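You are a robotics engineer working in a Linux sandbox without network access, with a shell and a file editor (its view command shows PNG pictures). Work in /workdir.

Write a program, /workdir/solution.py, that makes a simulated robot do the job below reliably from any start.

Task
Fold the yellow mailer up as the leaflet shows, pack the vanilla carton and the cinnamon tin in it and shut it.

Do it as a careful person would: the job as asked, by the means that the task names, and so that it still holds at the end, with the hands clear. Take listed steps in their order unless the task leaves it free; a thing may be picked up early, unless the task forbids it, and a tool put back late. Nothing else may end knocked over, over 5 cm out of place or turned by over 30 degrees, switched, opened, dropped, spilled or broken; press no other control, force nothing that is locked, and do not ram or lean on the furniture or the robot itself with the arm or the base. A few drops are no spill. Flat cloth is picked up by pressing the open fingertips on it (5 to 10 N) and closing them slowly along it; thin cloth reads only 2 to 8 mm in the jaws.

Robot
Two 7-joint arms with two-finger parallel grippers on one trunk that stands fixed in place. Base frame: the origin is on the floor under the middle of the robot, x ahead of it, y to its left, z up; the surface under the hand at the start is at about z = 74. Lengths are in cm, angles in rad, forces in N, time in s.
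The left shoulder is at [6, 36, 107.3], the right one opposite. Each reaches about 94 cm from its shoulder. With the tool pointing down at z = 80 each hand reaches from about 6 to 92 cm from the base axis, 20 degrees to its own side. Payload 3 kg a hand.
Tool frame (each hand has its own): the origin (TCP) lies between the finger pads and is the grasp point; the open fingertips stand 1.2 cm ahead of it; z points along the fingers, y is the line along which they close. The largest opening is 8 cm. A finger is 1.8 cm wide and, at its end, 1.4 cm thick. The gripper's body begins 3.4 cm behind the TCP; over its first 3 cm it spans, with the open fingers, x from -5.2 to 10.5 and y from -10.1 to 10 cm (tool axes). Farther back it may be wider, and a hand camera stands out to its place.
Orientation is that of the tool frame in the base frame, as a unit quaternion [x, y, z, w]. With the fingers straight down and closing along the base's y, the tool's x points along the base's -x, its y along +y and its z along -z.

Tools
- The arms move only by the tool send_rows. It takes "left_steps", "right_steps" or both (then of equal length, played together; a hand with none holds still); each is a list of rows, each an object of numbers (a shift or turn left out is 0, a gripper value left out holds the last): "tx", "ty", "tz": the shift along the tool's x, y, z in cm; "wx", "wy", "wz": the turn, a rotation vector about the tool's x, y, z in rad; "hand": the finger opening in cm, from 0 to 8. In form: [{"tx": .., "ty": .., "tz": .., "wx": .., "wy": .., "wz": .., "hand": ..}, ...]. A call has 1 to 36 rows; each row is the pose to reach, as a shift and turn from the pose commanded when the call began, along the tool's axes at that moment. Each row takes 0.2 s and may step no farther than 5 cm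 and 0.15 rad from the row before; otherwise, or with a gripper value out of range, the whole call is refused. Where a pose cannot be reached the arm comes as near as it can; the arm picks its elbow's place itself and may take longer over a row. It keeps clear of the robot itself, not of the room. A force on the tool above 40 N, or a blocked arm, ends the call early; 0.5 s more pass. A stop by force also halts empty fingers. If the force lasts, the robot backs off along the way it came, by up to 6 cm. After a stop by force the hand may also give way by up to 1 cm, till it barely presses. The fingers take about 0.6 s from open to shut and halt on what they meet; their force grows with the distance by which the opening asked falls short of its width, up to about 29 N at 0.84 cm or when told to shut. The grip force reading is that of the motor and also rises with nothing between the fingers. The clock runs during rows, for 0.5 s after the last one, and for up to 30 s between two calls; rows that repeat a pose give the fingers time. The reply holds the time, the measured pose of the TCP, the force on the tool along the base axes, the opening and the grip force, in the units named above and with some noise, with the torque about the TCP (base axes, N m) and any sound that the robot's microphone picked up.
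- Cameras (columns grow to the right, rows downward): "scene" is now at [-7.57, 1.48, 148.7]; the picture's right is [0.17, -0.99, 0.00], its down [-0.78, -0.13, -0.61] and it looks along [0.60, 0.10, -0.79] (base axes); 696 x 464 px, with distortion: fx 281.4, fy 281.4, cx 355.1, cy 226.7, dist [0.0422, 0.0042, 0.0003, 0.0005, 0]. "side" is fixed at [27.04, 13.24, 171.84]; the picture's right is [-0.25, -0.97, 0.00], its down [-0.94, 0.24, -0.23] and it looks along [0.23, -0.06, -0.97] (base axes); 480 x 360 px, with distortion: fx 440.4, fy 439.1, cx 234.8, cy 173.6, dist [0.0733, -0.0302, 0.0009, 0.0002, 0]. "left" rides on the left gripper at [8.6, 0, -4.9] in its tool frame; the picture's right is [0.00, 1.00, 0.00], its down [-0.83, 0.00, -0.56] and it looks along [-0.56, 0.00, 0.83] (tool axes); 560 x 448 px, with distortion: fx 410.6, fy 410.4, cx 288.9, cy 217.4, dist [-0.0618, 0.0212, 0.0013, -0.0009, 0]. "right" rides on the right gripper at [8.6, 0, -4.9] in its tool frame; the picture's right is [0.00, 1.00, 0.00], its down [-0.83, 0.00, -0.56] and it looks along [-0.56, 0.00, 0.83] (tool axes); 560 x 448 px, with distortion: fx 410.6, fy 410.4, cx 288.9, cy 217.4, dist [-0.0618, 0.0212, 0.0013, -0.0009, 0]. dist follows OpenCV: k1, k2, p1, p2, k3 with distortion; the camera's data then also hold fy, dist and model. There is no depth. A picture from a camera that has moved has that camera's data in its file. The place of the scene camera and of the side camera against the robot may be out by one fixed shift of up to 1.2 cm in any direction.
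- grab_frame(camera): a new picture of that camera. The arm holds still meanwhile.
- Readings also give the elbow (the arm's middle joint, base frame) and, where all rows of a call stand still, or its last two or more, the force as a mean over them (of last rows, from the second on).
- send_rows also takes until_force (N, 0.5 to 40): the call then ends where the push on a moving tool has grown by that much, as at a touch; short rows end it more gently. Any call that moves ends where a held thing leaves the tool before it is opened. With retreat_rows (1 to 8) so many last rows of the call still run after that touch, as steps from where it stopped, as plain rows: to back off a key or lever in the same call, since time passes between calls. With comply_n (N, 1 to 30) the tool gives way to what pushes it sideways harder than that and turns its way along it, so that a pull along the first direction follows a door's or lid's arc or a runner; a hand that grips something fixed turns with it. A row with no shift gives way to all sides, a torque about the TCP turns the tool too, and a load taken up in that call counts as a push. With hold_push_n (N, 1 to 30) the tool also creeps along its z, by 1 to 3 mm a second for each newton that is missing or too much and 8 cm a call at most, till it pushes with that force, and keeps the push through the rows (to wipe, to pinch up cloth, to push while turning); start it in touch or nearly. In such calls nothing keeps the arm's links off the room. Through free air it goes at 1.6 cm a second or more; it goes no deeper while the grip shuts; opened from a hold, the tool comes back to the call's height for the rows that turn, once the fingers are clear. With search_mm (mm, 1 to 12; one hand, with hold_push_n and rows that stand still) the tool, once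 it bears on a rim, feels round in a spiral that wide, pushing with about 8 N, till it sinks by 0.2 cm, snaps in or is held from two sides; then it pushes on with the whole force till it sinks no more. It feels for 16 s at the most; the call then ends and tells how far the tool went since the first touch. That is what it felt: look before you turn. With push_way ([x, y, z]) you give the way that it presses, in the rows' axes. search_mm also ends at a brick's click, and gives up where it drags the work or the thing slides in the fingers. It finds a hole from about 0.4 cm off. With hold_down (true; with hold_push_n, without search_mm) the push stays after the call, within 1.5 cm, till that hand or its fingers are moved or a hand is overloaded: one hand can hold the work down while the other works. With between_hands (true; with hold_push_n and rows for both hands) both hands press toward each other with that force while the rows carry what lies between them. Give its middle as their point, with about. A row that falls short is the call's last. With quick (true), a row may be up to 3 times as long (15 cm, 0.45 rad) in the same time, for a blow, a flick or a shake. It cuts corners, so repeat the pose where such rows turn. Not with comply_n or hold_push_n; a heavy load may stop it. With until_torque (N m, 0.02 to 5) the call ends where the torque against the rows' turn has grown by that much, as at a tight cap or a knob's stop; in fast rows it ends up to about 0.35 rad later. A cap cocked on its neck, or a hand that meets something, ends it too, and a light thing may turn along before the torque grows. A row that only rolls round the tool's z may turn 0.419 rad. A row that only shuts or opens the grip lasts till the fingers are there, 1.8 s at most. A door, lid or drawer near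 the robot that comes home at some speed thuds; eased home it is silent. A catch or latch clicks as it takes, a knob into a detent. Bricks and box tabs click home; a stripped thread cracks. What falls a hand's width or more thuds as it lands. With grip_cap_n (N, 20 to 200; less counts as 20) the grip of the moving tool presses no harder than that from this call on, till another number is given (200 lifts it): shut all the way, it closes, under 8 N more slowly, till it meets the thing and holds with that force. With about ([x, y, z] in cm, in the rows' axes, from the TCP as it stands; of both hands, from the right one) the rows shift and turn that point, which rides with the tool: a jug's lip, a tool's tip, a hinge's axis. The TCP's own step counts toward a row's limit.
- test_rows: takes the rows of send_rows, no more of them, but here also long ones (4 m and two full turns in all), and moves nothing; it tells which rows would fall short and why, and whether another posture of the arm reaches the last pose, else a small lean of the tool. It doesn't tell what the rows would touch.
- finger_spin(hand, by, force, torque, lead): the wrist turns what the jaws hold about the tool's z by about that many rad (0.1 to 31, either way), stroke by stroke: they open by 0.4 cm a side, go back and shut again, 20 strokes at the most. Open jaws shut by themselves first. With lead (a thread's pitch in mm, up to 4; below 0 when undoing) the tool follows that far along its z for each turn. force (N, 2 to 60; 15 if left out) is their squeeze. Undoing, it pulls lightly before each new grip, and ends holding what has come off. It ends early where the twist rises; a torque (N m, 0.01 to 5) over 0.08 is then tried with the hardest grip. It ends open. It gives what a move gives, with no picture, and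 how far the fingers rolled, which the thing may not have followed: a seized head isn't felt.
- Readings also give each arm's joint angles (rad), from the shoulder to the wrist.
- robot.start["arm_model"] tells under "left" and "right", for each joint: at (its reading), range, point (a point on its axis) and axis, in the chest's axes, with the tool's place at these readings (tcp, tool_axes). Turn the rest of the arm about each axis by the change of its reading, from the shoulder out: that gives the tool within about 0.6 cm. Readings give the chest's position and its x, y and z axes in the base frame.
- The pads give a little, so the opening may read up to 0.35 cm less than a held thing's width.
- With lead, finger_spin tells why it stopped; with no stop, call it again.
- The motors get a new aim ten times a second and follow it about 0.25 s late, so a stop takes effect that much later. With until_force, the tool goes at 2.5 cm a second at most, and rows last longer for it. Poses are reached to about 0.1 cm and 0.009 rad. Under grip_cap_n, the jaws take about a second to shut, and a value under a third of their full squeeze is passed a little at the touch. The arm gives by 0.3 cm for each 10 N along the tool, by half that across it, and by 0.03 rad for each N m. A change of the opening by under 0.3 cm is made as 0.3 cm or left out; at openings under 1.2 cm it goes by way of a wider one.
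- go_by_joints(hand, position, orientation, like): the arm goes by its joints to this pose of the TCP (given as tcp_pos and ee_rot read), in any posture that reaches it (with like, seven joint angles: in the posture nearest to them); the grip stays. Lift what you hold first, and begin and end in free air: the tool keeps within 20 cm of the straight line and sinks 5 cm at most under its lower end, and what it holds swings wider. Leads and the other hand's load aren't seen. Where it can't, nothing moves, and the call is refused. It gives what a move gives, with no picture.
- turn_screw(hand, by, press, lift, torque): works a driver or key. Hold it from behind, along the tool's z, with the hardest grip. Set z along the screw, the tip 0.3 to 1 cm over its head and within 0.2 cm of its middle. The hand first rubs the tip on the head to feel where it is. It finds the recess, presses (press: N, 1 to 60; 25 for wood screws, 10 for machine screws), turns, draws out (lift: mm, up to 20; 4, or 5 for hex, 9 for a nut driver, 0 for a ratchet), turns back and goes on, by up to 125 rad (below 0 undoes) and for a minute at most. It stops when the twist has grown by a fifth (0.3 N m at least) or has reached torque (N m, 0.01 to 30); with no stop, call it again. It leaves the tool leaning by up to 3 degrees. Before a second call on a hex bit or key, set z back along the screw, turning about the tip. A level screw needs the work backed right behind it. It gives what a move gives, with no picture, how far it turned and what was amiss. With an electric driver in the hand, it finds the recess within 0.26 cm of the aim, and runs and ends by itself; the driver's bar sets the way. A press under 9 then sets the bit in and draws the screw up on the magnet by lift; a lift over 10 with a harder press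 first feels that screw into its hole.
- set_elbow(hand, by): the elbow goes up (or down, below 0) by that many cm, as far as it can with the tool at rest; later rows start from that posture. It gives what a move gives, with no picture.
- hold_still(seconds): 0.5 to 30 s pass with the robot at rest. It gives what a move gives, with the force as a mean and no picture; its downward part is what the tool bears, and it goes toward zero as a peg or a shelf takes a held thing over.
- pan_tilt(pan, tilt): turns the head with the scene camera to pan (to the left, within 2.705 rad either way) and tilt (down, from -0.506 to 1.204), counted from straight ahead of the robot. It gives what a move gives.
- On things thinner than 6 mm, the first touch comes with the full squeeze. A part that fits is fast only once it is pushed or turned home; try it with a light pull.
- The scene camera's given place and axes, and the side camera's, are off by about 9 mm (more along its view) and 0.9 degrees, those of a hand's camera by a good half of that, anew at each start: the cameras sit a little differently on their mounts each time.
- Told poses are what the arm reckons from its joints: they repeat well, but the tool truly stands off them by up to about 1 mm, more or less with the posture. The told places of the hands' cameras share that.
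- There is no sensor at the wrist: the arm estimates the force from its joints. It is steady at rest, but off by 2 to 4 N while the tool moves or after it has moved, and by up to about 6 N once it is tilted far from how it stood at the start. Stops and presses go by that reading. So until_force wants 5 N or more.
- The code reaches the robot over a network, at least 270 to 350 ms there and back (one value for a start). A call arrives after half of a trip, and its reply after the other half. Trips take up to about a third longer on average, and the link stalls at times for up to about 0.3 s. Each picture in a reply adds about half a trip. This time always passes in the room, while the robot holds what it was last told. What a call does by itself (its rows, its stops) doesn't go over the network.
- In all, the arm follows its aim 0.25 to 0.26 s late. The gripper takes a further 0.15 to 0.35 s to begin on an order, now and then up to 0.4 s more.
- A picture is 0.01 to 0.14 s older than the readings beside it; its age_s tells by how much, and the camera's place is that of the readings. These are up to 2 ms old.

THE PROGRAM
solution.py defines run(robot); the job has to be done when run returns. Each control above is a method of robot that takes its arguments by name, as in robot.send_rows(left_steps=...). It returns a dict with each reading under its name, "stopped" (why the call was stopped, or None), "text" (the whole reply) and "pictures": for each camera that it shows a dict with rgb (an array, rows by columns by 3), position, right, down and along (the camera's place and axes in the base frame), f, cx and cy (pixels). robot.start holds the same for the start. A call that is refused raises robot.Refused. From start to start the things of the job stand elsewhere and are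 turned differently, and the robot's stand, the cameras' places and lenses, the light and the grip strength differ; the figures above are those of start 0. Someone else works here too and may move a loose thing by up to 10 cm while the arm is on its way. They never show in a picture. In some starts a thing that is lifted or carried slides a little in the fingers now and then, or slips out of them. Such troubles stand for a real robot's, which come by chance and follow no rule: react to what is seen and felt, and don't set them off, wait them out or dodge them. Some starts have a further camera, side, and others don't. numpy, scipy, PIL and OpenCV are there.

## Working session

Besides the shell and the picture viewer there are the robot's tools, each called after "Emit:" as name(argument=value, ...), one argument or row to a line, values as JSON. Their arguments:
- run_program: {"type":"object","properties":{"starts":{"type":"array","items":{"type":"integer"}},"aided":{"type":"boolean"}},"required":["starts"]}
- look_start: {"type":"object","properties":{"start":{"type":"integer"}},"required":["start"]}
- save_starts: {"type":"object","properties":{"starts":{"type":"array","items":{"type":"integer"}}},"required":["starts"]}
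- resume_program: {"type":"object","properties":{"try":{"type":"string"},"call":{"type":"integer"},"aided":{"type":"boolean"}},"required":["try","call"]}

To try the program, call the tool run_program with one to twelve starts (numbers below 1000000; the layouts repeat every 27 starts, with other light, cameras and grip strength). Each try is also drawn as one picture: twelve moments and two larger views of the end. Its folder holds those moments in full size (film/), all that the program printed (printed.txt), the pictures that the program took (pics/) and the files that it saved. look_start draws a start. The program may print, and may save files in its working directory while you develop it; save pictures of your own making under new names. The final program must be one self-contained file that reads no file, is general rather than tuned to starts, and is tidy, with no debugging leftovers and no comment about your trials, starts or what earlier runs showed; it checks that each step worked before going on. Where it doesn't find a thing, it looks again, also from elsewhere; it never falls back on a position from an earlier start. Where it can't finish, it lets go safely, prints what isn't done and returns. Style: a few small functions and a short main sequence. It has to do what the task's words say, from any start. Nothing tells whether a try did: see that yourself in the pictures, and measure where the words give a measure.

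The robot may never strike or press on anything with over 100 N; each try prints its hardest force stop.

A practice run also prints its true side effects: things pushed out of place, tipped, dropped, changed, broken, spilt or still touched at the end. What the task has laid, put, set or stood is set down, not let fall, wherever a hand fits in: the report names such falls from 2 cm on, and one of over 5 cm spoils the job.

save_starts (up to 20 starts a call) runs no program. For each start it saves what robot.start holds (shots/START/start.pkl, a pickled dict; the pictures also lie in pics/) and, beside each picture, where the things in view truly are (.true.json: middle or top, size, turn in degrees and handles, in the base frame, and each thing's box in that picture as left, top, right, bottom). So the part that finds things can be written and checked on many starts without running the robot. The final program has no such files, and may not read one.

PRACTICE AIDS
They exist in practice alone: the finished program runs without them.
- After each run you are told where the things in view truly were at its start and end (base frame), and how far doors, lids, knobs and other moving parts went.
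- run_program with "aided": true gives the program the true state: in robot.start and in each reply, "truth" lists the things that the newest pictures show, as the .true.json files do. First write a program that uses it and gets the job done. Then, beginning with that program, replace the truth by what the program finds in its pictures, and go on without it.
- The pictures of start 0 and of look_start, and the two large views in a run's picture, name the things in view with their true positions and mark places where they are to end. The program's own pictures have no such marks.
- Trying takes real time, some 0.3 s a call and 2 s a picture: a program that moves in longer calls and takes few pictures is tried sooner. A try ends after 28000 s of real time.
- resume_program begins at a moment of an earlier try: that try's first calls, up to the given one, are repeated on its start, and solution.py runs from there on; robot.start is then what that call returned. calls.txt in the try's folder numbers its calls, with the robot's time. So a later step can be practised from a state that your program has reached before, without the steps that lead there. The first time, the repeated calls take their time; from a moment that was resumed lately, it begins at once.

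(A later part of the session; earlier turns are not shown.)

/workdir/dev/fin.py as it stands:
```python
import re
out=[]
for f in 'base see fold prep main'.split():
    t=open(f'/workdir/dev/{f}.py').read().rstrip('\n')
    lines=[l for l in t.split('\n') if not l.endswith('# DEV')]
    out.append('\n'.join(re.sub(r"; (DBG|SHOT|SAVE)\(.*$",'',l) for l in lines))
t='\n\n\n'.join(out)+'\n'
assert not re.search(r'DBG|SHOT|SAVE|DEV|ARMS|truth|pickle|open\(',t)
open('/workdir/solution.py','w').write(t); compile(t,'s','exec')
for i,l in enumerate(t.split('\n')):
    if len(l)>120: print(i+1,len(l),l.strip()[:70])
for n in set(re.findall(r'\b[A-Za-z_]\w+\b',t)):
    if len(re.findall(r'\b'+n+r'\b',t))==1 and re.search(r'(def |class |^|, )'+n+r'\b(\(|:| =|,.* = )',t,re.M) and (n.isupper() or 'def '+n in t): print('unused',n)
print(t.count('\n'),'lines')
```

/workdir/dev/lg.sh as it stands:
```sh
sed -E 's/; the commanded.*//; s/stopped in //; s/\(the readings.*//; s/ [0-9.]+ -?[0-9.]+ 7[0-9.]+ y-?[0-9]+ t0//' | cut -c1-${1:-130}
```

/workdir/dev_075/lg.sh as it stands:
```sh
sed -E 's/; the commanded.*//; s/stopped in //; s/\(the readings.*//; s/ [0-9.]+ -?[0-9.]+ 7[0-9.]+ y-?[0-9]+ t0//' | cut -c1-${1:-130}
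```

Emit:
run_program(
  starts=[16201,16203,16209,16213,16217,16227],
  aided=true,
)

```text
start 16201: the program ran to its end; ended at 286 s after 156 calls; force stops 2, the hardest at 50 N; side effects: none; picture: runs/096_start16201/film.png
truly, at the start (base frame, cm): yellow mailer middle [51.3, -7.3, 74.1], turned -63.0 degrees; vanilla carton middle [53.3, 16.3, 74.8], turned -77.0 degrees; yellow mailer inside top [51.7, -7.1, 74.3], turned -63.0 degrees; cinnamon tin middle [65.3, -36.1, 74.8], turned -43.0 degrees; yellow mailer left back ear middle [53.8, 6.1, 74.1], turned to 0.0 degrees (shut 90.0, open 0.0); yellow mailer left lid wing middle [61.7, 9.0, 74.1], turned to 0.0 degrees (shut 90.0, open 0.0); yellow mailer left wall top middle [44.5, 6.2, 74.1], turned to 0.0 degrees (shut 90.0, open 0.0); yellow mailer left outer wall middle [46.0, 3.2, 74.1], turned to -0.0 degrees (shut 90.0, open 0.0); yellow mailer left inner wall middle [43.1, 9.0, 74.1], turned to 0.0 degrees (shut 90.0, open 0.0); yellow mailer right front ear middle [48.9, -20.7, 74.1], turned to -0.0 degrees (shut 90.0, open 0.0); yellow mailer back wall middle [58.8, -3.5, 74.1], turned to -0.0 degrees (shut 90.0, open 0.0); yellow mailer lid middle [66.1, 0.1, 74.1], turned to -0.0 degrees (shut 90.0, open 0.0); yellow mailer right inner wall middle [59.6, -23.7, 74.1], turned to 0.0 degrees (shut 90.0, open 0.0); yellow mailer right wall top middle [58.1, -20.8, 74.1], turned to 0.0 degrees (shut 90.0, open 0.0); yellow mailer right outer wall middle [56.7, -17.8, 74.1], turned to -0.0 degrees (shut 90.0, open 0.0); yellow mailer left front ear middle [39.1, -1.3, 74.1], turned to -0.0 degrees (shut 90.0, open 0.0)
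truly, at the end (base frame, cm): yellow mailer middle [59.5, -1.8, 74.1], turned -92.0 degrees; vanilla carton middle [67.0, 21.8, 74.8], turned 0.0 degrees; yellow mailer inside top [59.9, -1.8, 74.3], turned -92.0 degrees; cinnamon tin middle [66.8, -25.2, 74.8], turned 0.0 degrees; yellow mailer left front ear middle [51.8, 9.4, 74.6], turned to -0.0 degrees (shut 90.0, open 0.0); yellow mailer front wall middle [51.3, -1.4, 74.6], turned to 9.2 degrees (shut 90.0, open 0.0); yellow mailer left outer wall middle [60.0, 10.0, 74.2], turned to 0.8 degrees (shut 90.0, open 0.0); yellow mailer left wall top middle [60.2, 13.3, 74.2], turned to 0.0 degrees (shut 90.0, open 0.0); yellow mailer left inner wall middle [60.3, 16.5, 74.3], turned to 0.0 degrees (shut 90.0, open 0.0); yellow mailer right front ear middle [50.9, -12.3, 74.6], turned to 1.0 degrees (shut 90.0, open 0.0); yellow mailer left back ear middle [66.8, 8.8, 76.6], turned to -0.0 degrees (shut 90.0, open 0.0); yellow mailer back wall middle [66.5, -2.1, 76.7], turned to 58.8 degrees (shut 90.0, open 0.0); yellow mailer right outer wall middle [59.1, -13.6, 74.2], turned to 0.1 degrees (shut 90.0, open 0.0); yellow mailer left lid wing middle [71.1, 7.6, 83.7], turned to 0.0 degrees (shut 90.0, open 0.0); yellow mailer lid middle [70.7, -2.2, 83.7], turned to 0.1 degrees (shut 90.0, open 0.0); yellow mailer right wall top middle [58.9, -16.8, 74.2], turned to -0.0 degrees (shut 90.0, open 0.0)
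truly, parts that move: yellow mailer left back ear turns from 90 (shut) to 0 (open) degrees: 0 at the start, -0.8 to 0.5 on the way, -0 at the end; yellow mailer left lid wing turns from 90 (shut) to 0 (open) degrees: 0 at the start, 0 to 0 on the way, 0 at the end; yellow mailer left wall top turns from 90 (shut) to 0 (open) degrees: 0 at the start, 0 to 0 on the way, 0 at the end; yellow mailer left outer wall turns from 90 (shut) to 0 (open) degrees: -0 at the start, -2.3 to 1.1 on the way, 0.8 at the end; yellow mailer left inner wall turns from 90 (shut) to 0 (open) degrees: 0 at the start, 0 to 0 on the way, 0 at the end; yellow mailer right front ear turns from 90 (shut) to 0 (open) degrees: -0 at the start, -0 to 1.1 on the way, 1 at the end; yellow mailer back wall turns from 90 (shut) to 0 (open) degrees: -0 at the start, -0 to 138 on the way, 58.8 at the end; yellow mailer lid turns from 90 (shut) to 0 (open) degrees: -0 at the start, -0 to 2.9 on the way, 0.1 at the end
Not done: fold the mailer, pack the vanilla carton, pack the cinnamon tin, shut the mailer (the front wall could not be gripped).

start 16203: the program ran to its end; ended at 656 s after 330 calls; force stops 0; side effects: none; picture: runs/096_start16203/film.png
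truly, at the start (base frame, cm): yellow mailer middle [57.2, -0.7, 74.1], turned -170.0 degrees; vanilla carton middle [61.2, 23.0, 74.8], turned -158.0 degrees; yellow mailer inside top [57.2, -1.1, 74.3], turned -170.0 degrees; cinnamon tin middle [56.0, -35.6, 74.8], turned -91.0 degrees; yellow mailer right lid wing middle [50.4, -18.8, 74.1], turned to 0.0 degrees (shut 90.0, open 0.0); yellow mailer lid middle [60.1, -17.0, 74.1], turned to -0.0 degrees (shut 90.0, open 0.0); yellow mailer tuck flap middle [61.4, -24.7, 74.1], turned to -0.0 degrees (shut 90.0, open 0.0); yellow mailer right back ear middle [47.9, -10.7, 74.1], turned to 0.0 degrees (shut 90.0, open 0.0); yellow mailer back wall middle [58.6, -9.0, 74.1], turned to -0.0 degrees (shut 90.0, open 0.0); yellow mailer left lid wing middle [69.8, -15.3, 74.1], turned to 0.0 degrees (shut 90.0, open 0.0); yellow mailer left back ear middle [69.3, -6.9, 74.1], turned to 0.0 degrees (shut 90.0, open 0.0); yellow mailer right outer wall middle [45.5, -2.8, 74.1], turned to -0.0 degrees (shut 90.0, open 0.0); yellow mailer right wall top middle [42.3, -3.4, 74.1], turned to -0.0 degrees (shut 90.0, open 0.0); yellow mailer right inner wall middle [39.1, -3.9, 74.1], turned to -0.0 degrees (shut 90.0, open 0.0); yellow mailer left front ear middle [66.4, 9.3, 74.1], turned to -0.0 degrees (shut 90.0, open 0.0); heat dial middle [70.5, 38.5, 74.8], turned -90.0 degrees
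truly, at the end (base frame, cm): yellow mailer middle [50.1, -2.0, 74.1], turned -90.0 degrees; vanilla carton middle [71.7, 25.0, 74.8], turned -180.0 degrees; yellow mailer inside top [50.5, -2.0, 74.3], turned -90.0 degrees; cinnamon tin middle [71.8, -25.1, 74.8], turned -180.0 degrees; hinge pin middle [60.7, 41.5, 74.8], turned -90.0 degrees; shredding drum middle [57.5, -54.5, 79.5], turned -90.0 degrees; grater housing middle [67.5, -54.0, 79.0], turned -90.0 degrees; heat dial middle [70.5, 38.5, 74.8], turned -90.0 degrees; drip tray middle [61.7, 51.0, 75.0], turned -90.0 degrees; yellow dish middle [47.0, -54.0, 76.1], turned -90.0 degrees; overflow ring middle [77.0, 48.5, 74.5], turned -90.0 degrees; yellow mailer right lid wing middle [55.4, -11.8, 85.3], turned to 1.2 degrees (shut 90.0, open 0.0); grater column middle [48.5, -66.0, 77.7], turned -90.0 degrees; yellow mailer left lid wing middle [55.5, 7.9, 85.3], turned to 0.7 degrees (shut 90.0, open 0.0); yellow mailer right wall top middle [50.1, -10.5, 80.0], turned to 92.1 degrees (shut 90.0, open 0.0); yellow mailer right back ear middle [53.1, -10.5, 77.0], turned to 89.5 degrees (shut 90.0, open 0.0)
truly, parts that move: yellow mailer right lid wing turns from 90 (shut) to 0 (open) degrees: 0 at the start, 0 to 1.4 on the way, 1.2 at the end; yellow mailer lid turns from 90 (shut) to 0 (open) degrees: -0 at the start, -0.1 to 1.5 on the way, 1.3 at the end; yellow mailer tuck flap turns from 90 (shut) to 0 (open) degrees: -0 at the start, -0 to -0 on the way, 0 at the end; yellow mailer right back ear turns from 90 (shut) to 0 (open) degrees: 0 at the start, 0 to 154.4 on the way, 89.5 at the end; yellow mailer back wall turns from 90 (shut) to 0 (open) degrees: -0 at the start, -0 to 137.7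 on the way, 89.4 at the end; yellow mailer left lid wing turns from 90 (shut) to 0 (open) degrees: 0 at the start, 0 to 0.7 on the way, 0.7 at the end; yellow mailer left back ear turns from 90 (shut) to 0 (open) degrees: 0 at the start, -0.4 to 156.7 on the way, 90 at the end; yellow mailer right outer wall turns from 90 (shut) to 0 (open) degrees: -0 at the start, -2.2 to 90.4 on the way, 89.5 at the end
Not done: pack the vanilla carton, pack the cinnamon tin, shut the mailer (fold only).

start 16209: the program ran to its end; ended at 671 s after 339 calls; force stops 0; side effects: none; picture: runs/096_start16209/film.png
truly, at the start (base frame, cm): yellow mailer middle [61.1, 11.3, 74.1], turned -173.0 degrees; vanilla carton middle [51.6, 28.9, 74.8], turned -103.0 degrees; yellow mailer inside top [61.1, 10.9, 74.3], turned -173.0 degrees; cinnamon tin middle [61.3, -25.2, 74.8], turned 1.0 degrees; yellow mailer front wall middle [60.0, 19.5, 74.1], turned to 0.0 degrees (shut 90.0, open 0.0); hinge pin middle [60.7, 51.5, 74.8], turned -90.0 degrees; heat dial middle [70.5, 48.5, 74.8], turned -90.0 degrees; yellow mailer right front ear middle [49.3, 18.0, 74.1], turned to -0.0 degrees (shut 90.0, open 0.0); yellow mailer left front ear middle [70.8, 20.8, 74.1], turned to -0.0 degrees (shut 90.0, open 0.0); yellow mailer tuck flap middle [64.1, -12.9, 74.1], turned to -0.0 degrees (shut 90.0, open 0.0); shredding drum middle [57.5, -44.5, 79.5], turned -90.0 degrees; grater housing middle [67.5, -44.0, 79.0], turned -90.0 degrees; yellow mailer right outer wall middle [49.4, 9.8, 74.1], turned to -0.0 degrees (shut 90.0, open 0.0); yellow mailer left outer wall middle [72.8, 12.8, 74.1], turned to -0.0 degrees (shut 90.0, open 0.0); yellow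 mailer lid middle [63.2, -5.2, 74.1], turned to -0.0 degrees (shut 90.0, open 0.0); drip tray middle [61.7, 61.0, 75.0], turned -90.0 degrees
truly, at the end (base frame, cm): yellow mailer middle [50.0, -0.4, 74.1], turned -88.0 degrees; vanilla carton middle [72.1, 25.0, 74.8], turned -1.0 degrees; yellow mailer inside top [50.4, -0.4, 74.3], turned -88.0 degrees; cinnamon tin middle [71.9, -25.0, 74.8], turned 0.0 degrees; shredding drum middle [57.5, -44.5, 79.5], turned -90.0 degrees; grater housing middle [67.5, -44.0, 79.0], turned -90.0 degrees; hinge pin middle [60.7, 51.5, 74.8], turned -90.0 degrees; yellow dish middle [47.0, -44.0, 76.1], turned -90.0 degrees; heat dial middle [70.5, 48.5, 74.8], turned -90.0 degrees; grater column middle [48.5, -56.0, 77.7], turned -90.0 degrees; drip tray middle [61.7, 61.0, 75.0], turned -90.0 degrees; grater base middle [63.5, -63.0, 76.0], turned -90.0 degrees; yellow mailer right lid wing middle [55.8, -10.1, 85.3], turned to 1.3 degrees (shut 90.0, open 0.0); yellow mailer left lid wing middle [55.1, 9.6, 85.3], turned to 0.8 degrees (shut 90.0, open 0.0); overflow ring middle [77.0, 58.5, 74.5], turned -90.0 degrees; cheddar chunk middle [48.5, -65.0, 76.1], turned -90.0 degrees
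truly, parts that move: yellow mailer front wall turns from 90 (shut) to 0 (open) degrees: 0 at the start, -11.5 to 91 on the way, 90 at the end; yellow mailer right front ear turns from 90 (shut) to 0 (open) degrees: -0 at the start, -0 to 161.7 on the way, 89.5 at the end; yellow mailer left front ear turns from 90 (shut) to 0 (open) degrees: -0 at the start, -1.5 to 164.2 on the way, 89.5 at the end; yellow mailer tuck flap turns from 90 (shut) to 0 (open) degrees: -0 at the start, -0 to 0.2 on the way, 0.1 at the end; yellow mailer right outer wall turns from 90 (shut) to 0 (open) degrees: -0 at the start, -2.3 to 90.4 on the way, 89.5 at the end; yellow mailer left outer wall turns from 90 (shut) to 0 (open) degrees: -0 at the start, -2.4 to 90.5 on the way, 90.4 at the end; yellow mailer lid turns from 90 (shut) to 0 (open) degrees: -0 at the start, -0 to 2 on the way, 0.7 at the end; yellow mailer right back ear turns from 90 (shut) to 0 (open) degrees: 0 at the start, 0 to 149.8 on the way, 89.5 at the end
Not done: pack the vanilla carton, pack the cinnamon tin, shut the mailer (fold only).

start 16213: the program ran to its end; ended at 695 s after 348 calls; force stops 0; side effects: none; picture: runs/096_start16213/film.png
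truly, at the start (base frame, cm): yellow mailer middle [60.3, 8.0, 74.1], turned 134.0 degrees; vanilla carton middle [76.7, 20.5, 74.8], turned -155.0 degrees; yellow mailer inside top [60.0, 7.7, 74.3], turned 134.0 degrees; cinnamon tin middle [68.2, -32.4, 74.8], turned -90.0 degrees; yellow mailer right front ear middle [58.6, 21.5, 74.1], turned to -0.0 degrees (shut 90.0, open 0.0); hinge pin middle [65.7, 46.5, 74.8], turned -90.0 degrees; yellow mailer right inner wall middle [47.5, 21.1, 74.1], turned to 0.0 degrees (shut 90.0, open 0.0); yellow mailer right wall top middle [49.8, 18.8, 74.1], turned to 0.0 degrees (shut 90.0, open 0.0); yellow mailer right outer wall middle [52.1, 16.4, 74.1], turned to -0.0 degrees (shut 90.0, open 0.0); shredding drum middle [62.5, -49.5, 79.5], turned -90.0 degrees; heat dial middle [75.5, 43.5, 74.8], turned -90.0 degrees; yellow mailer front wall middle [66.3, 13.8, 74.1], turned to 0.0 degrees (shut 90.0, open 0.0); yellow mailer left lid wing middle [55.3, -10.6, 74.1], turned to 0.0 degrees (shut 90.0, open 0.0); grater housing middle [72.5, -49.0, 79.0], turned -90.0 degrees; yellow dish middle [52.0, -49.0, 76.1], turned -90.0 degrees; drip tray middle [66.7, 56.0, 75.0], turned -90.0 degrees
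truly, at the end (base frame, cm): yellow mailer middle [54.7, -1.8, 74.1], turned -90.0 degrees; vanilla carton middle [76.9, 25.0, 74.8], turned -180.0 degrees; yellow mailer inside top [55.1, -1.8, 74.3], turned -90.0 degrees; cinnamon tin middle [76.6, -25.0, 74.8], turned -180.0 degrees; shredding drum middle [62.5, -49.5, 79.5], turned -90.0 degrees; hinge pin middle [65.7, 46.5, 74.8], turned -90.0 degrees; grater housing middle [72.5, -49.0, 79.0], turned -90.0 degrees; yellow dish middle [52.0, -49.0, 76.1], turned -90.0 degrees; heat dial middle [75.5, 43.5, 74.8], turned -90.0 degrees; drip tray middle [66.7, 56.0, 75.0], turned -90.0 degrees; grater column middle [53.5, -61.0, 77.7], turned -90.0 degrees; yellow mailer right lid wing middle [60.0, -11.7, 85.3], turned to 1.3 degrees (shut 90.0, open 0.0); yellow mailer left lid wing middle [60.0, 8.0, 85.3], turned to 0.6 degrees (shut 90.0, open 0.0); overflow ring middle [82.0, 53.5, 74.5], turned -90.0 degrees; yellow mailer right wall top middle [54.7, -10.4, 80.0], turned to 91.8 degrees (shut 90.0, open 0.0); yellow mailer right outer wall middle [54.7, -10.7, 77.1], turned to 89.5 degrees (shut 90.0, open 0.0)
truly, parts that move: yellow mailer right front ear turns from 90 (shut) to 0 (open) degrees: -0 at the start, -0 to 166.4 on the way, 89.5 at the end; yellow mailer right inner wall turns from 90 (shut) to 0 (open) degrees: 0 at the start, 0 to 109.6 on the way, 87.5 at the end; yellow mailer right wall top turns from 90 (shut) to 0 (open) degrees: 0 at the start, 0 to 99 on the way, 91.8 at the end; yellow mailer right outer wall turns from 90 (shut) to 0 (open) degrees: -0 at the start, -1.5 to 90.4 on the way, 89.5 at the end; yellow mailer front wall turns from 90 (shut) to 0 (open) degrees: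 0 at the start, -10.2 to 91.4 on the way, 90 at the end; yellow mailer left lid wing turns from 90 (shut) to 0 (open) degrees: 0 at the start, 0 to 0.6 on the way, 0.6 at the end; yellow mailer right lid wing turns from 90 (shut) to 0 (open) degrees: 0 at the start, 0 to 1.7 on the way, 1.3 at the end; yellow mailer lid turns from 90 (shut) to 0 (open) degrees: -0 at the start, -0 to 2.7 on the way, 2.7 at the end
Not done: pack the vanilla carton, pack the cinnamon tin, shut the mailer (fold only).

start 16217: the program ran to its end; ended at 583 s after 278 calls; force stops 0; side effects: none; picture: runs/096_start16217/film.png
truly, at the start (base frame, cm): yellow mailer middle [52.0, 3.0, 74.1], turned -115.0 degrees; vanilla carton middle [67.7, 26.2, 74.8], turned 8.0 degrees; yellow mailer inside top [52.4, 2.8, 74.3], turned -115.0 degrees; cinnamon tin middle [69.2, -25.2, 74.8], turned -102.0 degrees; yellow mailer left inner wall middle [59.9, 19.5, 74.1], turned to 0.0 degrees (shut 90.0, open 0.0); yellow mailer left wall top middle [58.5, 16.6, 74.1], turned to 0.0 degrees (shut 90.0, open 0.0); yellow mailer left outer wall middle [57.1, 13.6, 74.1], turned to -0.0 degrees (shut 90.0, open 0.0); yellow mailer left front ear middle [49.2, 16.3, 74.1], turned to -0.0 degrees (shut 90.0, open 0.0); yellow mailer right lid wing middle [62.7, -13.1, 74.1], turned to 0.0 degrees (shut 90.0, open 0.0); yellow mailer right back ear middle [54.7, -10.4, 74.1], turned to 0.0 degrees (shut 90.0, open 0.0); yellow mailer left back ear middle [64.1, 9.3, 74.1], turned to 0.0 degrees (shut 90.0, open 0.0); shredding drum middle [57.5, -44.5, 79.5], turned -90.0 degrees; grater housing middle [67.5, -44.0, 79.0], turned -90.0 degrees; yellow mailer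 lid middle [66.9, -4.1, 74.1], turned to -0.0 degrees (shut 90.0, open 0.0); yellow mailer tuck flap middle [74.0, -7.5, 74.1], turned to -0.0 degrees (shut 90.0, open 0.0); yellow mailer right inner wall middle [44.1, -13.6, 74.1], turned to 0.0 degrees (shut 90.0, open 0.0)
truly, at the end (base frame, cm): yellow mailer middle [50.1, -0.5, 74.1], turned -89.0 degrees; vanilla carton middle [71.3, 25.0, 74.8], turned 0.0 degrees; yellow mailer inside top [50.5, -0.4, 74.3], turned -89.0 degrees; cinnamon tin middle [69.2, -25.2, 74.8], turned -102.0 degrees; shredding drum middle [57.5, -44.5, 79.5], turned -90.0 degrees; grater housing middle [67.5, -44.0, 79.0], turned -90.0 degrees; hinge pin middle [60.7, 51.5, 74.8], turned -90.0 degrees; yellow dish middle [47.0, -44.0, 76.1], turned -90.0 degrees; heat dial middle [70.5, 48.5, 74.8], turned -90.0 degrees; grater column middle [48.5, -56.0, 77.7], turned -90.0 degrees; drip tray middle [61.7, 61.0, 75.0], turned -90.0 degrees; grater base middle [63.5, -63.0, 76.0], turned -90.0 degrees; yellow mailer right lid wing middle [55.7, -10.2, 85.3], turned to 1.3 degrees (shut 90.0, open 0.0); yellow mailer left lid wing middle [55.3, 9.5, 85.3], turned to 0.6 degrees (shut 90.0, open 0.0); overflow ring middle [77.0, 58.5, 74.5], turned -90.0 degrees; cheddar chunk middle [48.5, -65.0, 76.1], turned -90.0 degrees
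truly, parts that move: yellow mailer left inner wall turns from 90 (shut) to 0 (open) degrees: 0 at the start, 0 to 107.6 on the way, 87.6 at the end; yellow mailer left wall top turns from 90 (shut) to 0 (open) degrees: 0 at the start, 0 to 99 on the way, 91.7 at the end; yellow mailer left outer wall turns from 90 (shut) to 0 (open) degrees: -0 at the start, -3.3 to 90.4 on the way, 89.5 at the end; yellow mailer left front ear turns from 90 (shut) to 0 (open) degrees: -0 at the start, -1.4 to 166.2 on the way, 89.5 at the end; yellow mailer right lid wing turns from 90 (shut) to 0 (open) degrees: 0 at the start, 0 to 1.4 on the way, 1.3 at the end; yellow mailer right back ear turns from 90 (shut) to 0 (open) degrees: 0 at the start, -0.4 to 154.1 on the way, 89.5 at the end; yellow mailer left back ear turns from 90 (shut) to 0 (open) degrees: 0 at the start, -0.3 to 156.2 on the way, 89.7 at the end; yellow mailer lid turns from 90 (shut) to 0 (open) degrees: -0 at the start, -0 to 10 on the way, 0.8 at the end
Not done: pack the vanilla carton, pack the cinnamon tin, shut the mailer (fold only).

start 16227: the program ran to its end; ended at 329 s after 169 calls; force stops 0; side effects: none; picture: runs/096_start16227/film.png
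truly, at the start (base frame, cm): yellow mailer middle [48.8, 6.6, 74.1], turned -48.0 degrees; vanilla carton middle [51.8, 36.4, 74.8], turned 83.0 degrees; yellow mailer inside top [49.1, 6.9, 74.3], turned -48.0 degrees; cinnamon tin middle [51.8, -21.0, 74.8], turned 1.0 degrees; yellow mailer left lid wing middle [54.5, 25.1, 74.1], turned to 0.0 degrees (shut 90.0, open 0.0); yellow mailer tuck flap middle [66.9, 23.0, 74.1], turned to -0.0 degrees (shut 90.0, open 0.0); yellow mailer lid middle [61.1, 17.7, 74.1], turned to -0.0 degrees (shut 90.0, open 0.0); leaflet middle [84.6, 21.4, 87.3], turned -97.0 degrees; yellow mailer left back ear middle [47.6, 20.2, 74.1], turned to 0.0 degrees (shut 90.0, open 0.0); grater housing middle [57.5, -34.0, 79.0], turned -90.0 degrees; yellow mailer back wall middle [55.0, 12.2, 74.1], turned to -0.0 degrees (shut 90.0, open 0.0); yellow mailer right lid wing middle [67.7, 10.4, 74.1], turned to 0.0 degrees (shut 90.0, open 0.0); shredding drum middle [47.5, -34.5, 79.5], turned -90.0 degrees; yellow mailer right inner wall middle [61.0, -7.0, 74.1], turned to 0.0 degrees (shut 90.0, open 0.0); yellow mailer right wall top middle [58.9, -4.6, 74.1], turned to 0.0 degrees (shut 90.0, open 0.0); yellow mailer left outer wall middle [40.9, 15.4, 74.1], turned to -0.0 degrees (shut 90.0, open 0.0)
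truly, at the end (base frame, cm): yellow mailer middle [48.1, 3.5, 74.1], turned -91.0 degrees; vanilla carton middle [61.8, 29.5, 74.8], turned 179.0 degrees; yellow mailer inside top [48.5, 3.5, 74.3], turned -91.0 degrees; cinnamon tin middle [61.7, -19.1, 74.8], turned 0.0 degrees; yellow mailer left front ear middle [41.0, 14.4, 76.3], turned to 0.0 degrees (shut 90.0, open 0.0); yellow mailer front wall middle [40.8, 3.6, 76.4], turned to 50.5 degrees (shut 90.0, open 0.0); yellow mailer left outer wall middle [48.2, 15.3, 74.2], turned to 0.4 degrees (shut 90.0, open 0.0); yellow mailer left wall top middle [48.2, 18.6, 74.2], turned to 0.0 degrees (shut 90.0, open 0.0); yellow mailer left back ear middle [54.8, 14.3, 76.7], turned to -0.0 degrees (shut 90.0, open 0.0); yellow mailer right front ear middle [42.6, -5.0, 77.8], turned to 88.3 degrees (shut 90.0, open 0.0); yellow mailer back wall middle [54.8, 3.4, 76.8], turned to 64.5 degrees (shut 90.0, open 0.0); yellow mailer left inner wall middle [48.3, 21.8, 74.2], turned to 0.0 degrees (shut 90.0, open 0.0); yellow mailer left lid wing middle [58.4, 13.3, 84.2], turned to 0.1 degrees (shut 90.0, open 0.0); yellow mailer lid middle [58.3, 3.4, 84.2], turned to -0.4 degrees (shut 90.0, open 0.0); yellow mailer right back ear middle [52.5, -5.4, 77.7], turned to 81.2 degrees (shut 90.0, open 0.0); yellow mailer right outer wall middle [48.0, -8.3, 74.2], turned to 0.1 degrees (shut 90.0, open 0.0)
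truly, parts that move: yellow mailer left lid wing turns from 90 (shut) to 0 (open) degrees: 0 at the start, 0 to 0.1 on the way, 0.1 at the end; yellow mailer tuck flap turns from 90 (shut) to 0 (open) degrees: -0 at the start, -0 to 9.5 on the way, 0 at the end; yellow mailer lid turns from 90 (shut) to 0 (open) degrees: -0 at the start, -2.8 to 9.7 on the way, -0.4 at the end; yellow mailer left back ear turns from 90 (shut) to 0 (open) degrees: 0 at the start, -0.7 to 0.5 on the way, -0 at the end; yellow mailer back wall turns from 90 (shut) to 0 (open) degrees: -0 at the start, -0 to 138 on the way, 64.5 at the end; yellow mailer right lid wing turns from 90 (shut) to 0 (open) degrees: 0 at the start, 0 to 1.6 on the way, 1.4 at the end; yellow mailer right inner wall turns from 90 (shut) to 0 (open) degrees: 0 at the start, 0 to 0 on the way, -0 at the end; yellow mailer right wall top turns from 90 (shut) to 0 (open) degrees: 0 at the start, 0 to 0.1 on the way, 0 at the end
Not done: fold the mailer, pack the vanilla carton, pack the cinnamon tin, shut the mailer (the front wall could not be handed over).
```

```bash
cd /workdir; for d in runs/096_*; do echo == $d; grep -E 'STAND|   lie|   box|land False|Not done|  !|down|back err' $d/log.txt | grep -v 'left the tool' | sed -E 's/ L -?[0-9]+,-?[0-9]+,(-?[0-9]+) [0-9.]+ R -?[0-9]+,-?[0-9]+,(-?[0-9]+).*/ L\1 R\2/; s/(0\.[0-9][0-9])[0-9]{5,}/\1/' | sh dev/lg.sh 110; done
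```

```text
== runs/096_start16201
STAND-IN roll_back_walll (1, 0.80, 'slide') 16 20
STAND-IN set_downl (0, 0.04, 'slide') 1 9
   land False [-0.4  1.8  0. ] [-1.07 -0.03  0.93]
230 down err -0.40 5.50 yaw -1.0 bw=58.7 fw=13.2 L0 R-1
   lie area 665
   lie [-0.3  5.6] a 60 f 0 true f 0 fw None yawerr -0.8 x,n,deep None
Not done: fold the mailer, pack the vanilla carton, pack the cinnamon tin, shut the mailer (the front wall cou
  ! 284.7  ['row 1 (left hand): the force on the tool passed its limit at 44 N 
  ! 286.2  ['row 3 (left hand): the force on the tool passed its limit at 50 N 
== runs/096_start16203
STAND-IN roll_back_walll (3, 0.90, 'slide') 9 11
STAND-IN set_downl (0, 0.64, 'out') 5 9
260 down err 0.10 0.10 yaw 0.0 bw=56.2 fw=88.6 L3 R-1
STAND-IN tip_outer_walll (0, 0.43, 'out') 9 22
300 back err 2.50 2.10 yaw 0.0 bw=60.9 fw=51.6 row=5 L-1 R0
   lie area 741
   lie [2.6 1.9] a 57 f 0 true f 0 fw None yawerr 0.2 x,n,deep None
354 down err -0.10 0.10 yaw 0.0 fw=89.3 L3 R0
367 back err -0.20 0.10 yaw 0.0 row=24 L4 R-2
STAND-IN tip_outer_wallr (0, 0.63, 'out') 13 22
539 back err -2.30 0.60 yaw 3.0 bw=88.3 lfe=85 L1 R-1
   box [ 2.26 -0.87] 3.6 share 0.84 False False
570 down err 0.00 0.00 yaw 0.0 fw=89.6 L0 R0
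582 back err -0.10 0.00 yaw 0.0 low=23 L0 R0
Not done: pack the vanilla carton, pack the cinnamon tin, shut the mailer (fold only).
== runs/096_start16209
STAND-IN roll_back_walll (3, 0.77, 'slide') 8 11
STAND-IN set_downl (0, 0.80, 'slide') 7 9
264 down err -0.09 0.11 yaw 0.0 fw=86.5 L3 R-1
STAND-IN tip_outer_walll (1, 0.55, 'out') 9 18
315 back err -0.70 0.00 yaw 0.0 bw=55.5 fw=89.4 row=20 L18 R1
   lie area 697
   lie [-1.   0.2] a 55 f 0 true f 0 fw None yawerr -0.1 x,n,deep None
373 down err 0.00 0.10 yaw 0.0 fw=89.1 L4 R2
385 back err 0.00 0.00 yaw 0.0  L3 R4
STAND-IN tip_outer_wallr (0, 0.61, 'out') 13 22
555 back err -2.30 0.80 yaw 1.0 lfe=84 L1 R-1
   box [ 2.26 -1.08] 1.5 share 0.74 False False
587 down err -0.10 0.00 yaw 0.0 fw=89.5 L1 R2
599 back err -0.10 0.00 yaw 0.0 low=23 L1 R1
Not done: pack the vanilla carton, pack the cinnamon tin, shut the mailer (fold only).
== runs/096_start16213
STAND-IN roll_back_walll (3, 0.48, 'slide') 5 11
STAND-IN set_downl (0, 0.92, 'out') 8 9
293 down err -0.10 0.05 yaw -0.5 bw=56.4 fw=89.5 L14 R0
STAND-IN tip_outer_walll (1, 0.39, 'out') 7 18
339 back err 4.50 3.35 yaw -1.0 bw=61.5 fw=52.0 row=22 L0 R2
   lie area 726
   lie [4.6 3.4] a 51 f 0 true f 0 fw None yawerr -0.7 x,n,deep None
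394 down err -0.10 0.05 yaw 0.0 fw=89.2 L2 R0
406 back err -0.10 0.05 yaw 0.0  L2 R3
STAND-IN tip_outer_wallr (0, 0.66, 'out') 14 22
579 back err -2.40 0.85 yaw 3.0 lfe=84 L0 R-1
   box [ 2.27 -1.21] 3.2 share 0.81 False False
611 down err -0.10 -0.05 yaw 0.0  L1 R0
623 back err -0.20 -0.05 yaw 0.0 low=23 L-1 R0
Not done: pack the vanilla carton, pack the cinnamon tin, shut the mailer (fold only).
== runs/096_start16217
STAND-IN roll_back_walll (2, 0.45, 'out') 4 9
STAND-IN set_downl (0, 0.71, 'out') 6 9
209 down err -0.11 -0.09 yaw 0.0 bw=58.7 fw=90.9 low=1 row=0 L6 R0
STAND-IN tip_outer_walll (1, 0.25, 'slide') 4 18
259 back err -0.10 0.00 yaw 0.0 fw=89.7 row=24 L9 R0
STAND-IN tip_outer_wallr (0, 0.51, 'out') 11 22
464 back err -1.80 0.70 yaw 0.0 lfe=86 L1 R0
   box [ 1.78 -0.75] 0.5 share 0.77 False False
497 down err -0.10 0.10 yaw 0.0  L1 R2
509 back err -0.10 0.10 yaw 0.0 low=24 L-1 R3
Not done: pack the vanilla carton, pack the cinnamon tin, shut the mailer (fold only).
== runs/096_start16227
STAND-IN roll_back_walll (2, 0.74, 'out') 6 9
STAND-IN set_downl (0, 0.95, 'out') 8 9
256 down err 0.01 0.15 yaw 0.0 bw=59.8 fw=86.7 L2 R-3
  ! 294.8  ['left hand out of reach, approached as far as the arm can: row 8 (row 8: joint 3, 6 at its end (1 
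  ! 295.9  ['left hand out of reach, approached as far as the arm can: row 1 (row 1: joint 3, 5, 6 at its end 
STAND-IN tip_outer_walll (1, 0.54, 'out') 9 18
  ! 296.9  ['left hand out of reach, approached as far as the arm can: row 1 (row 1: joint 3, 5, 6 at its end 
  ! 300.0  ['left hand out of reach, approached as far as the arm can: row 1 (row 1: joint 3, 5, 6 at its end 
  ! 302.9  ['left hand out of reach, approached as far as the arm can: row 1 (row 1: joint 3, 5, 6 at its end 
  ! 304.0  ['left hand out of reach, approached as far as the arm can: row 1 (row 1: joint 3, 5, 6 at its end 
304 back err -5.60 -0.05 yaw 2.0 bw=64.1 fw=84.2 L2 R-1
Not done: fold the mailer, pack the vanilla carton, pack the cinnamon tin, shut the mailer (the front wall cou
  ! 314.8  ["row 5 (left hand): the force on the tool changed by as much as was asked
  ! 318.9  ['left hand out of reach, approached as far as the arm can: row 3 (row 3: joint 3, 5, 6 at its end 
```

```bash
cd /workdir; ls; ls dev; wc -l dev/*.py; cat dev/fin.sh dev/mk.sh
```

```text
__pycache__
dev
dev_075
dev_v4
ls_truth.py
pics
runs
shots
solution.py
start0
v
a.st
avg.npy
b.st
base.py
base_v3.txt
c.st
cal.pkl
d.st
dbg.py
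dry.py
e1.py
ed.py
eq.py
f.sh
fin.py
fin.sh
final_v1.py
final_v2.py
final_v3.py
final_v4.py
fold.py
fold_v3.txt
good_051.py
good_075.py
k1.py
k10.py
k2.py
k3.py
k4.py
k5.py
k6.py
k7.py
k8.py
k9.py
kd.py
kin.py
lg.sh
lib0.py
lib1.py
loc.py
main.py
mk.sh
mont.py
prep.py
prep_v3.txt
room.py
see.py
sim.py
sw.py
t1.py
t2.py
t3.py
t4.py
t5.py
tables.pkl
v1.py
v2.py
v3.py
v4.py
v5.py
v6.py
v7.py
v8.py
v9.py
viz.py
vt.py
x1.py
x10.py
x11.py
x12.py
x2.py
x3.py
x4.py
x5.py
x6.py
x7.py
x8.py
x9.py
   211 dev/base.py
    54 dev/dbg.py
     7 dev/dry.py
    11 dev/e1.py
     5 dev/ed.py
    25 dev/eq.py
    14 dev/fin.py
  1269 dev/final_v1.py
  1277 dev/final_v2.py
  1277 dev/final_v3.py
  1283 dev/final_v4.py
   316 dev/fold.py
  1038 dev/good_051.py
  1246 dev/good_075.py
     9 dev/k1.py
    13 dev/k10.py
    27 dev/k2.py
    17 dev/k3.py
    19 dev/k4.py
    24 dev/k5.py
    14 dev/k6.py
    18 dev/k7.py
    22 dev/k8.py
    13 dev/k9.py
    44 dev/kd.py
    24 dev/kin.py
    28 dev/lib0.py
    71 dev/lib1.py
    15 dev/loc.py
   221 dev/main.py
    11 dev/mont.py
   331 dev/prep.py
    11 dev/room.py
   328 dev/see.py
   181 dev/sim.py
    40 dev/sw.py
    21 dev/t1.py
     5 dev/t2.py
    14 dev/t3.py
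     8 dev/t4.py
    29 dev/t5.py
    12 dev/v1.py
     9 dev/v2.py
    12 dev/v3.py
    11 dev/v4.py
    23 dev/v5.py
    11 dev/v6.py
     6 dev/v7.py
    47 dev/v8.py
     4 dev/v9.py
    28 dev/viz.py
    15 dev/vt.py
    27 dev/x1.py
    20 dev/x10.py
    23 dev/x11.py
    35 dev/x12.py
    21 dev/x2.py
    25 dev/x3.py
    21 dev/x4.py
    10 dev/x5.py
    14 dev/x6.py
    11 dev/x7.py
    23 dev/x8.py
     7 dev/x9.py
 10006 total
python3 /workdir/dev/fin.py
cd /workdir; for f in base see fold prep main dbg; do cat dev/$f.py; printf '\n\n'; done > solution.py; [ -n "$1" ] && cat $1 >> solution.py; python3 -m py_compile solution.py
```

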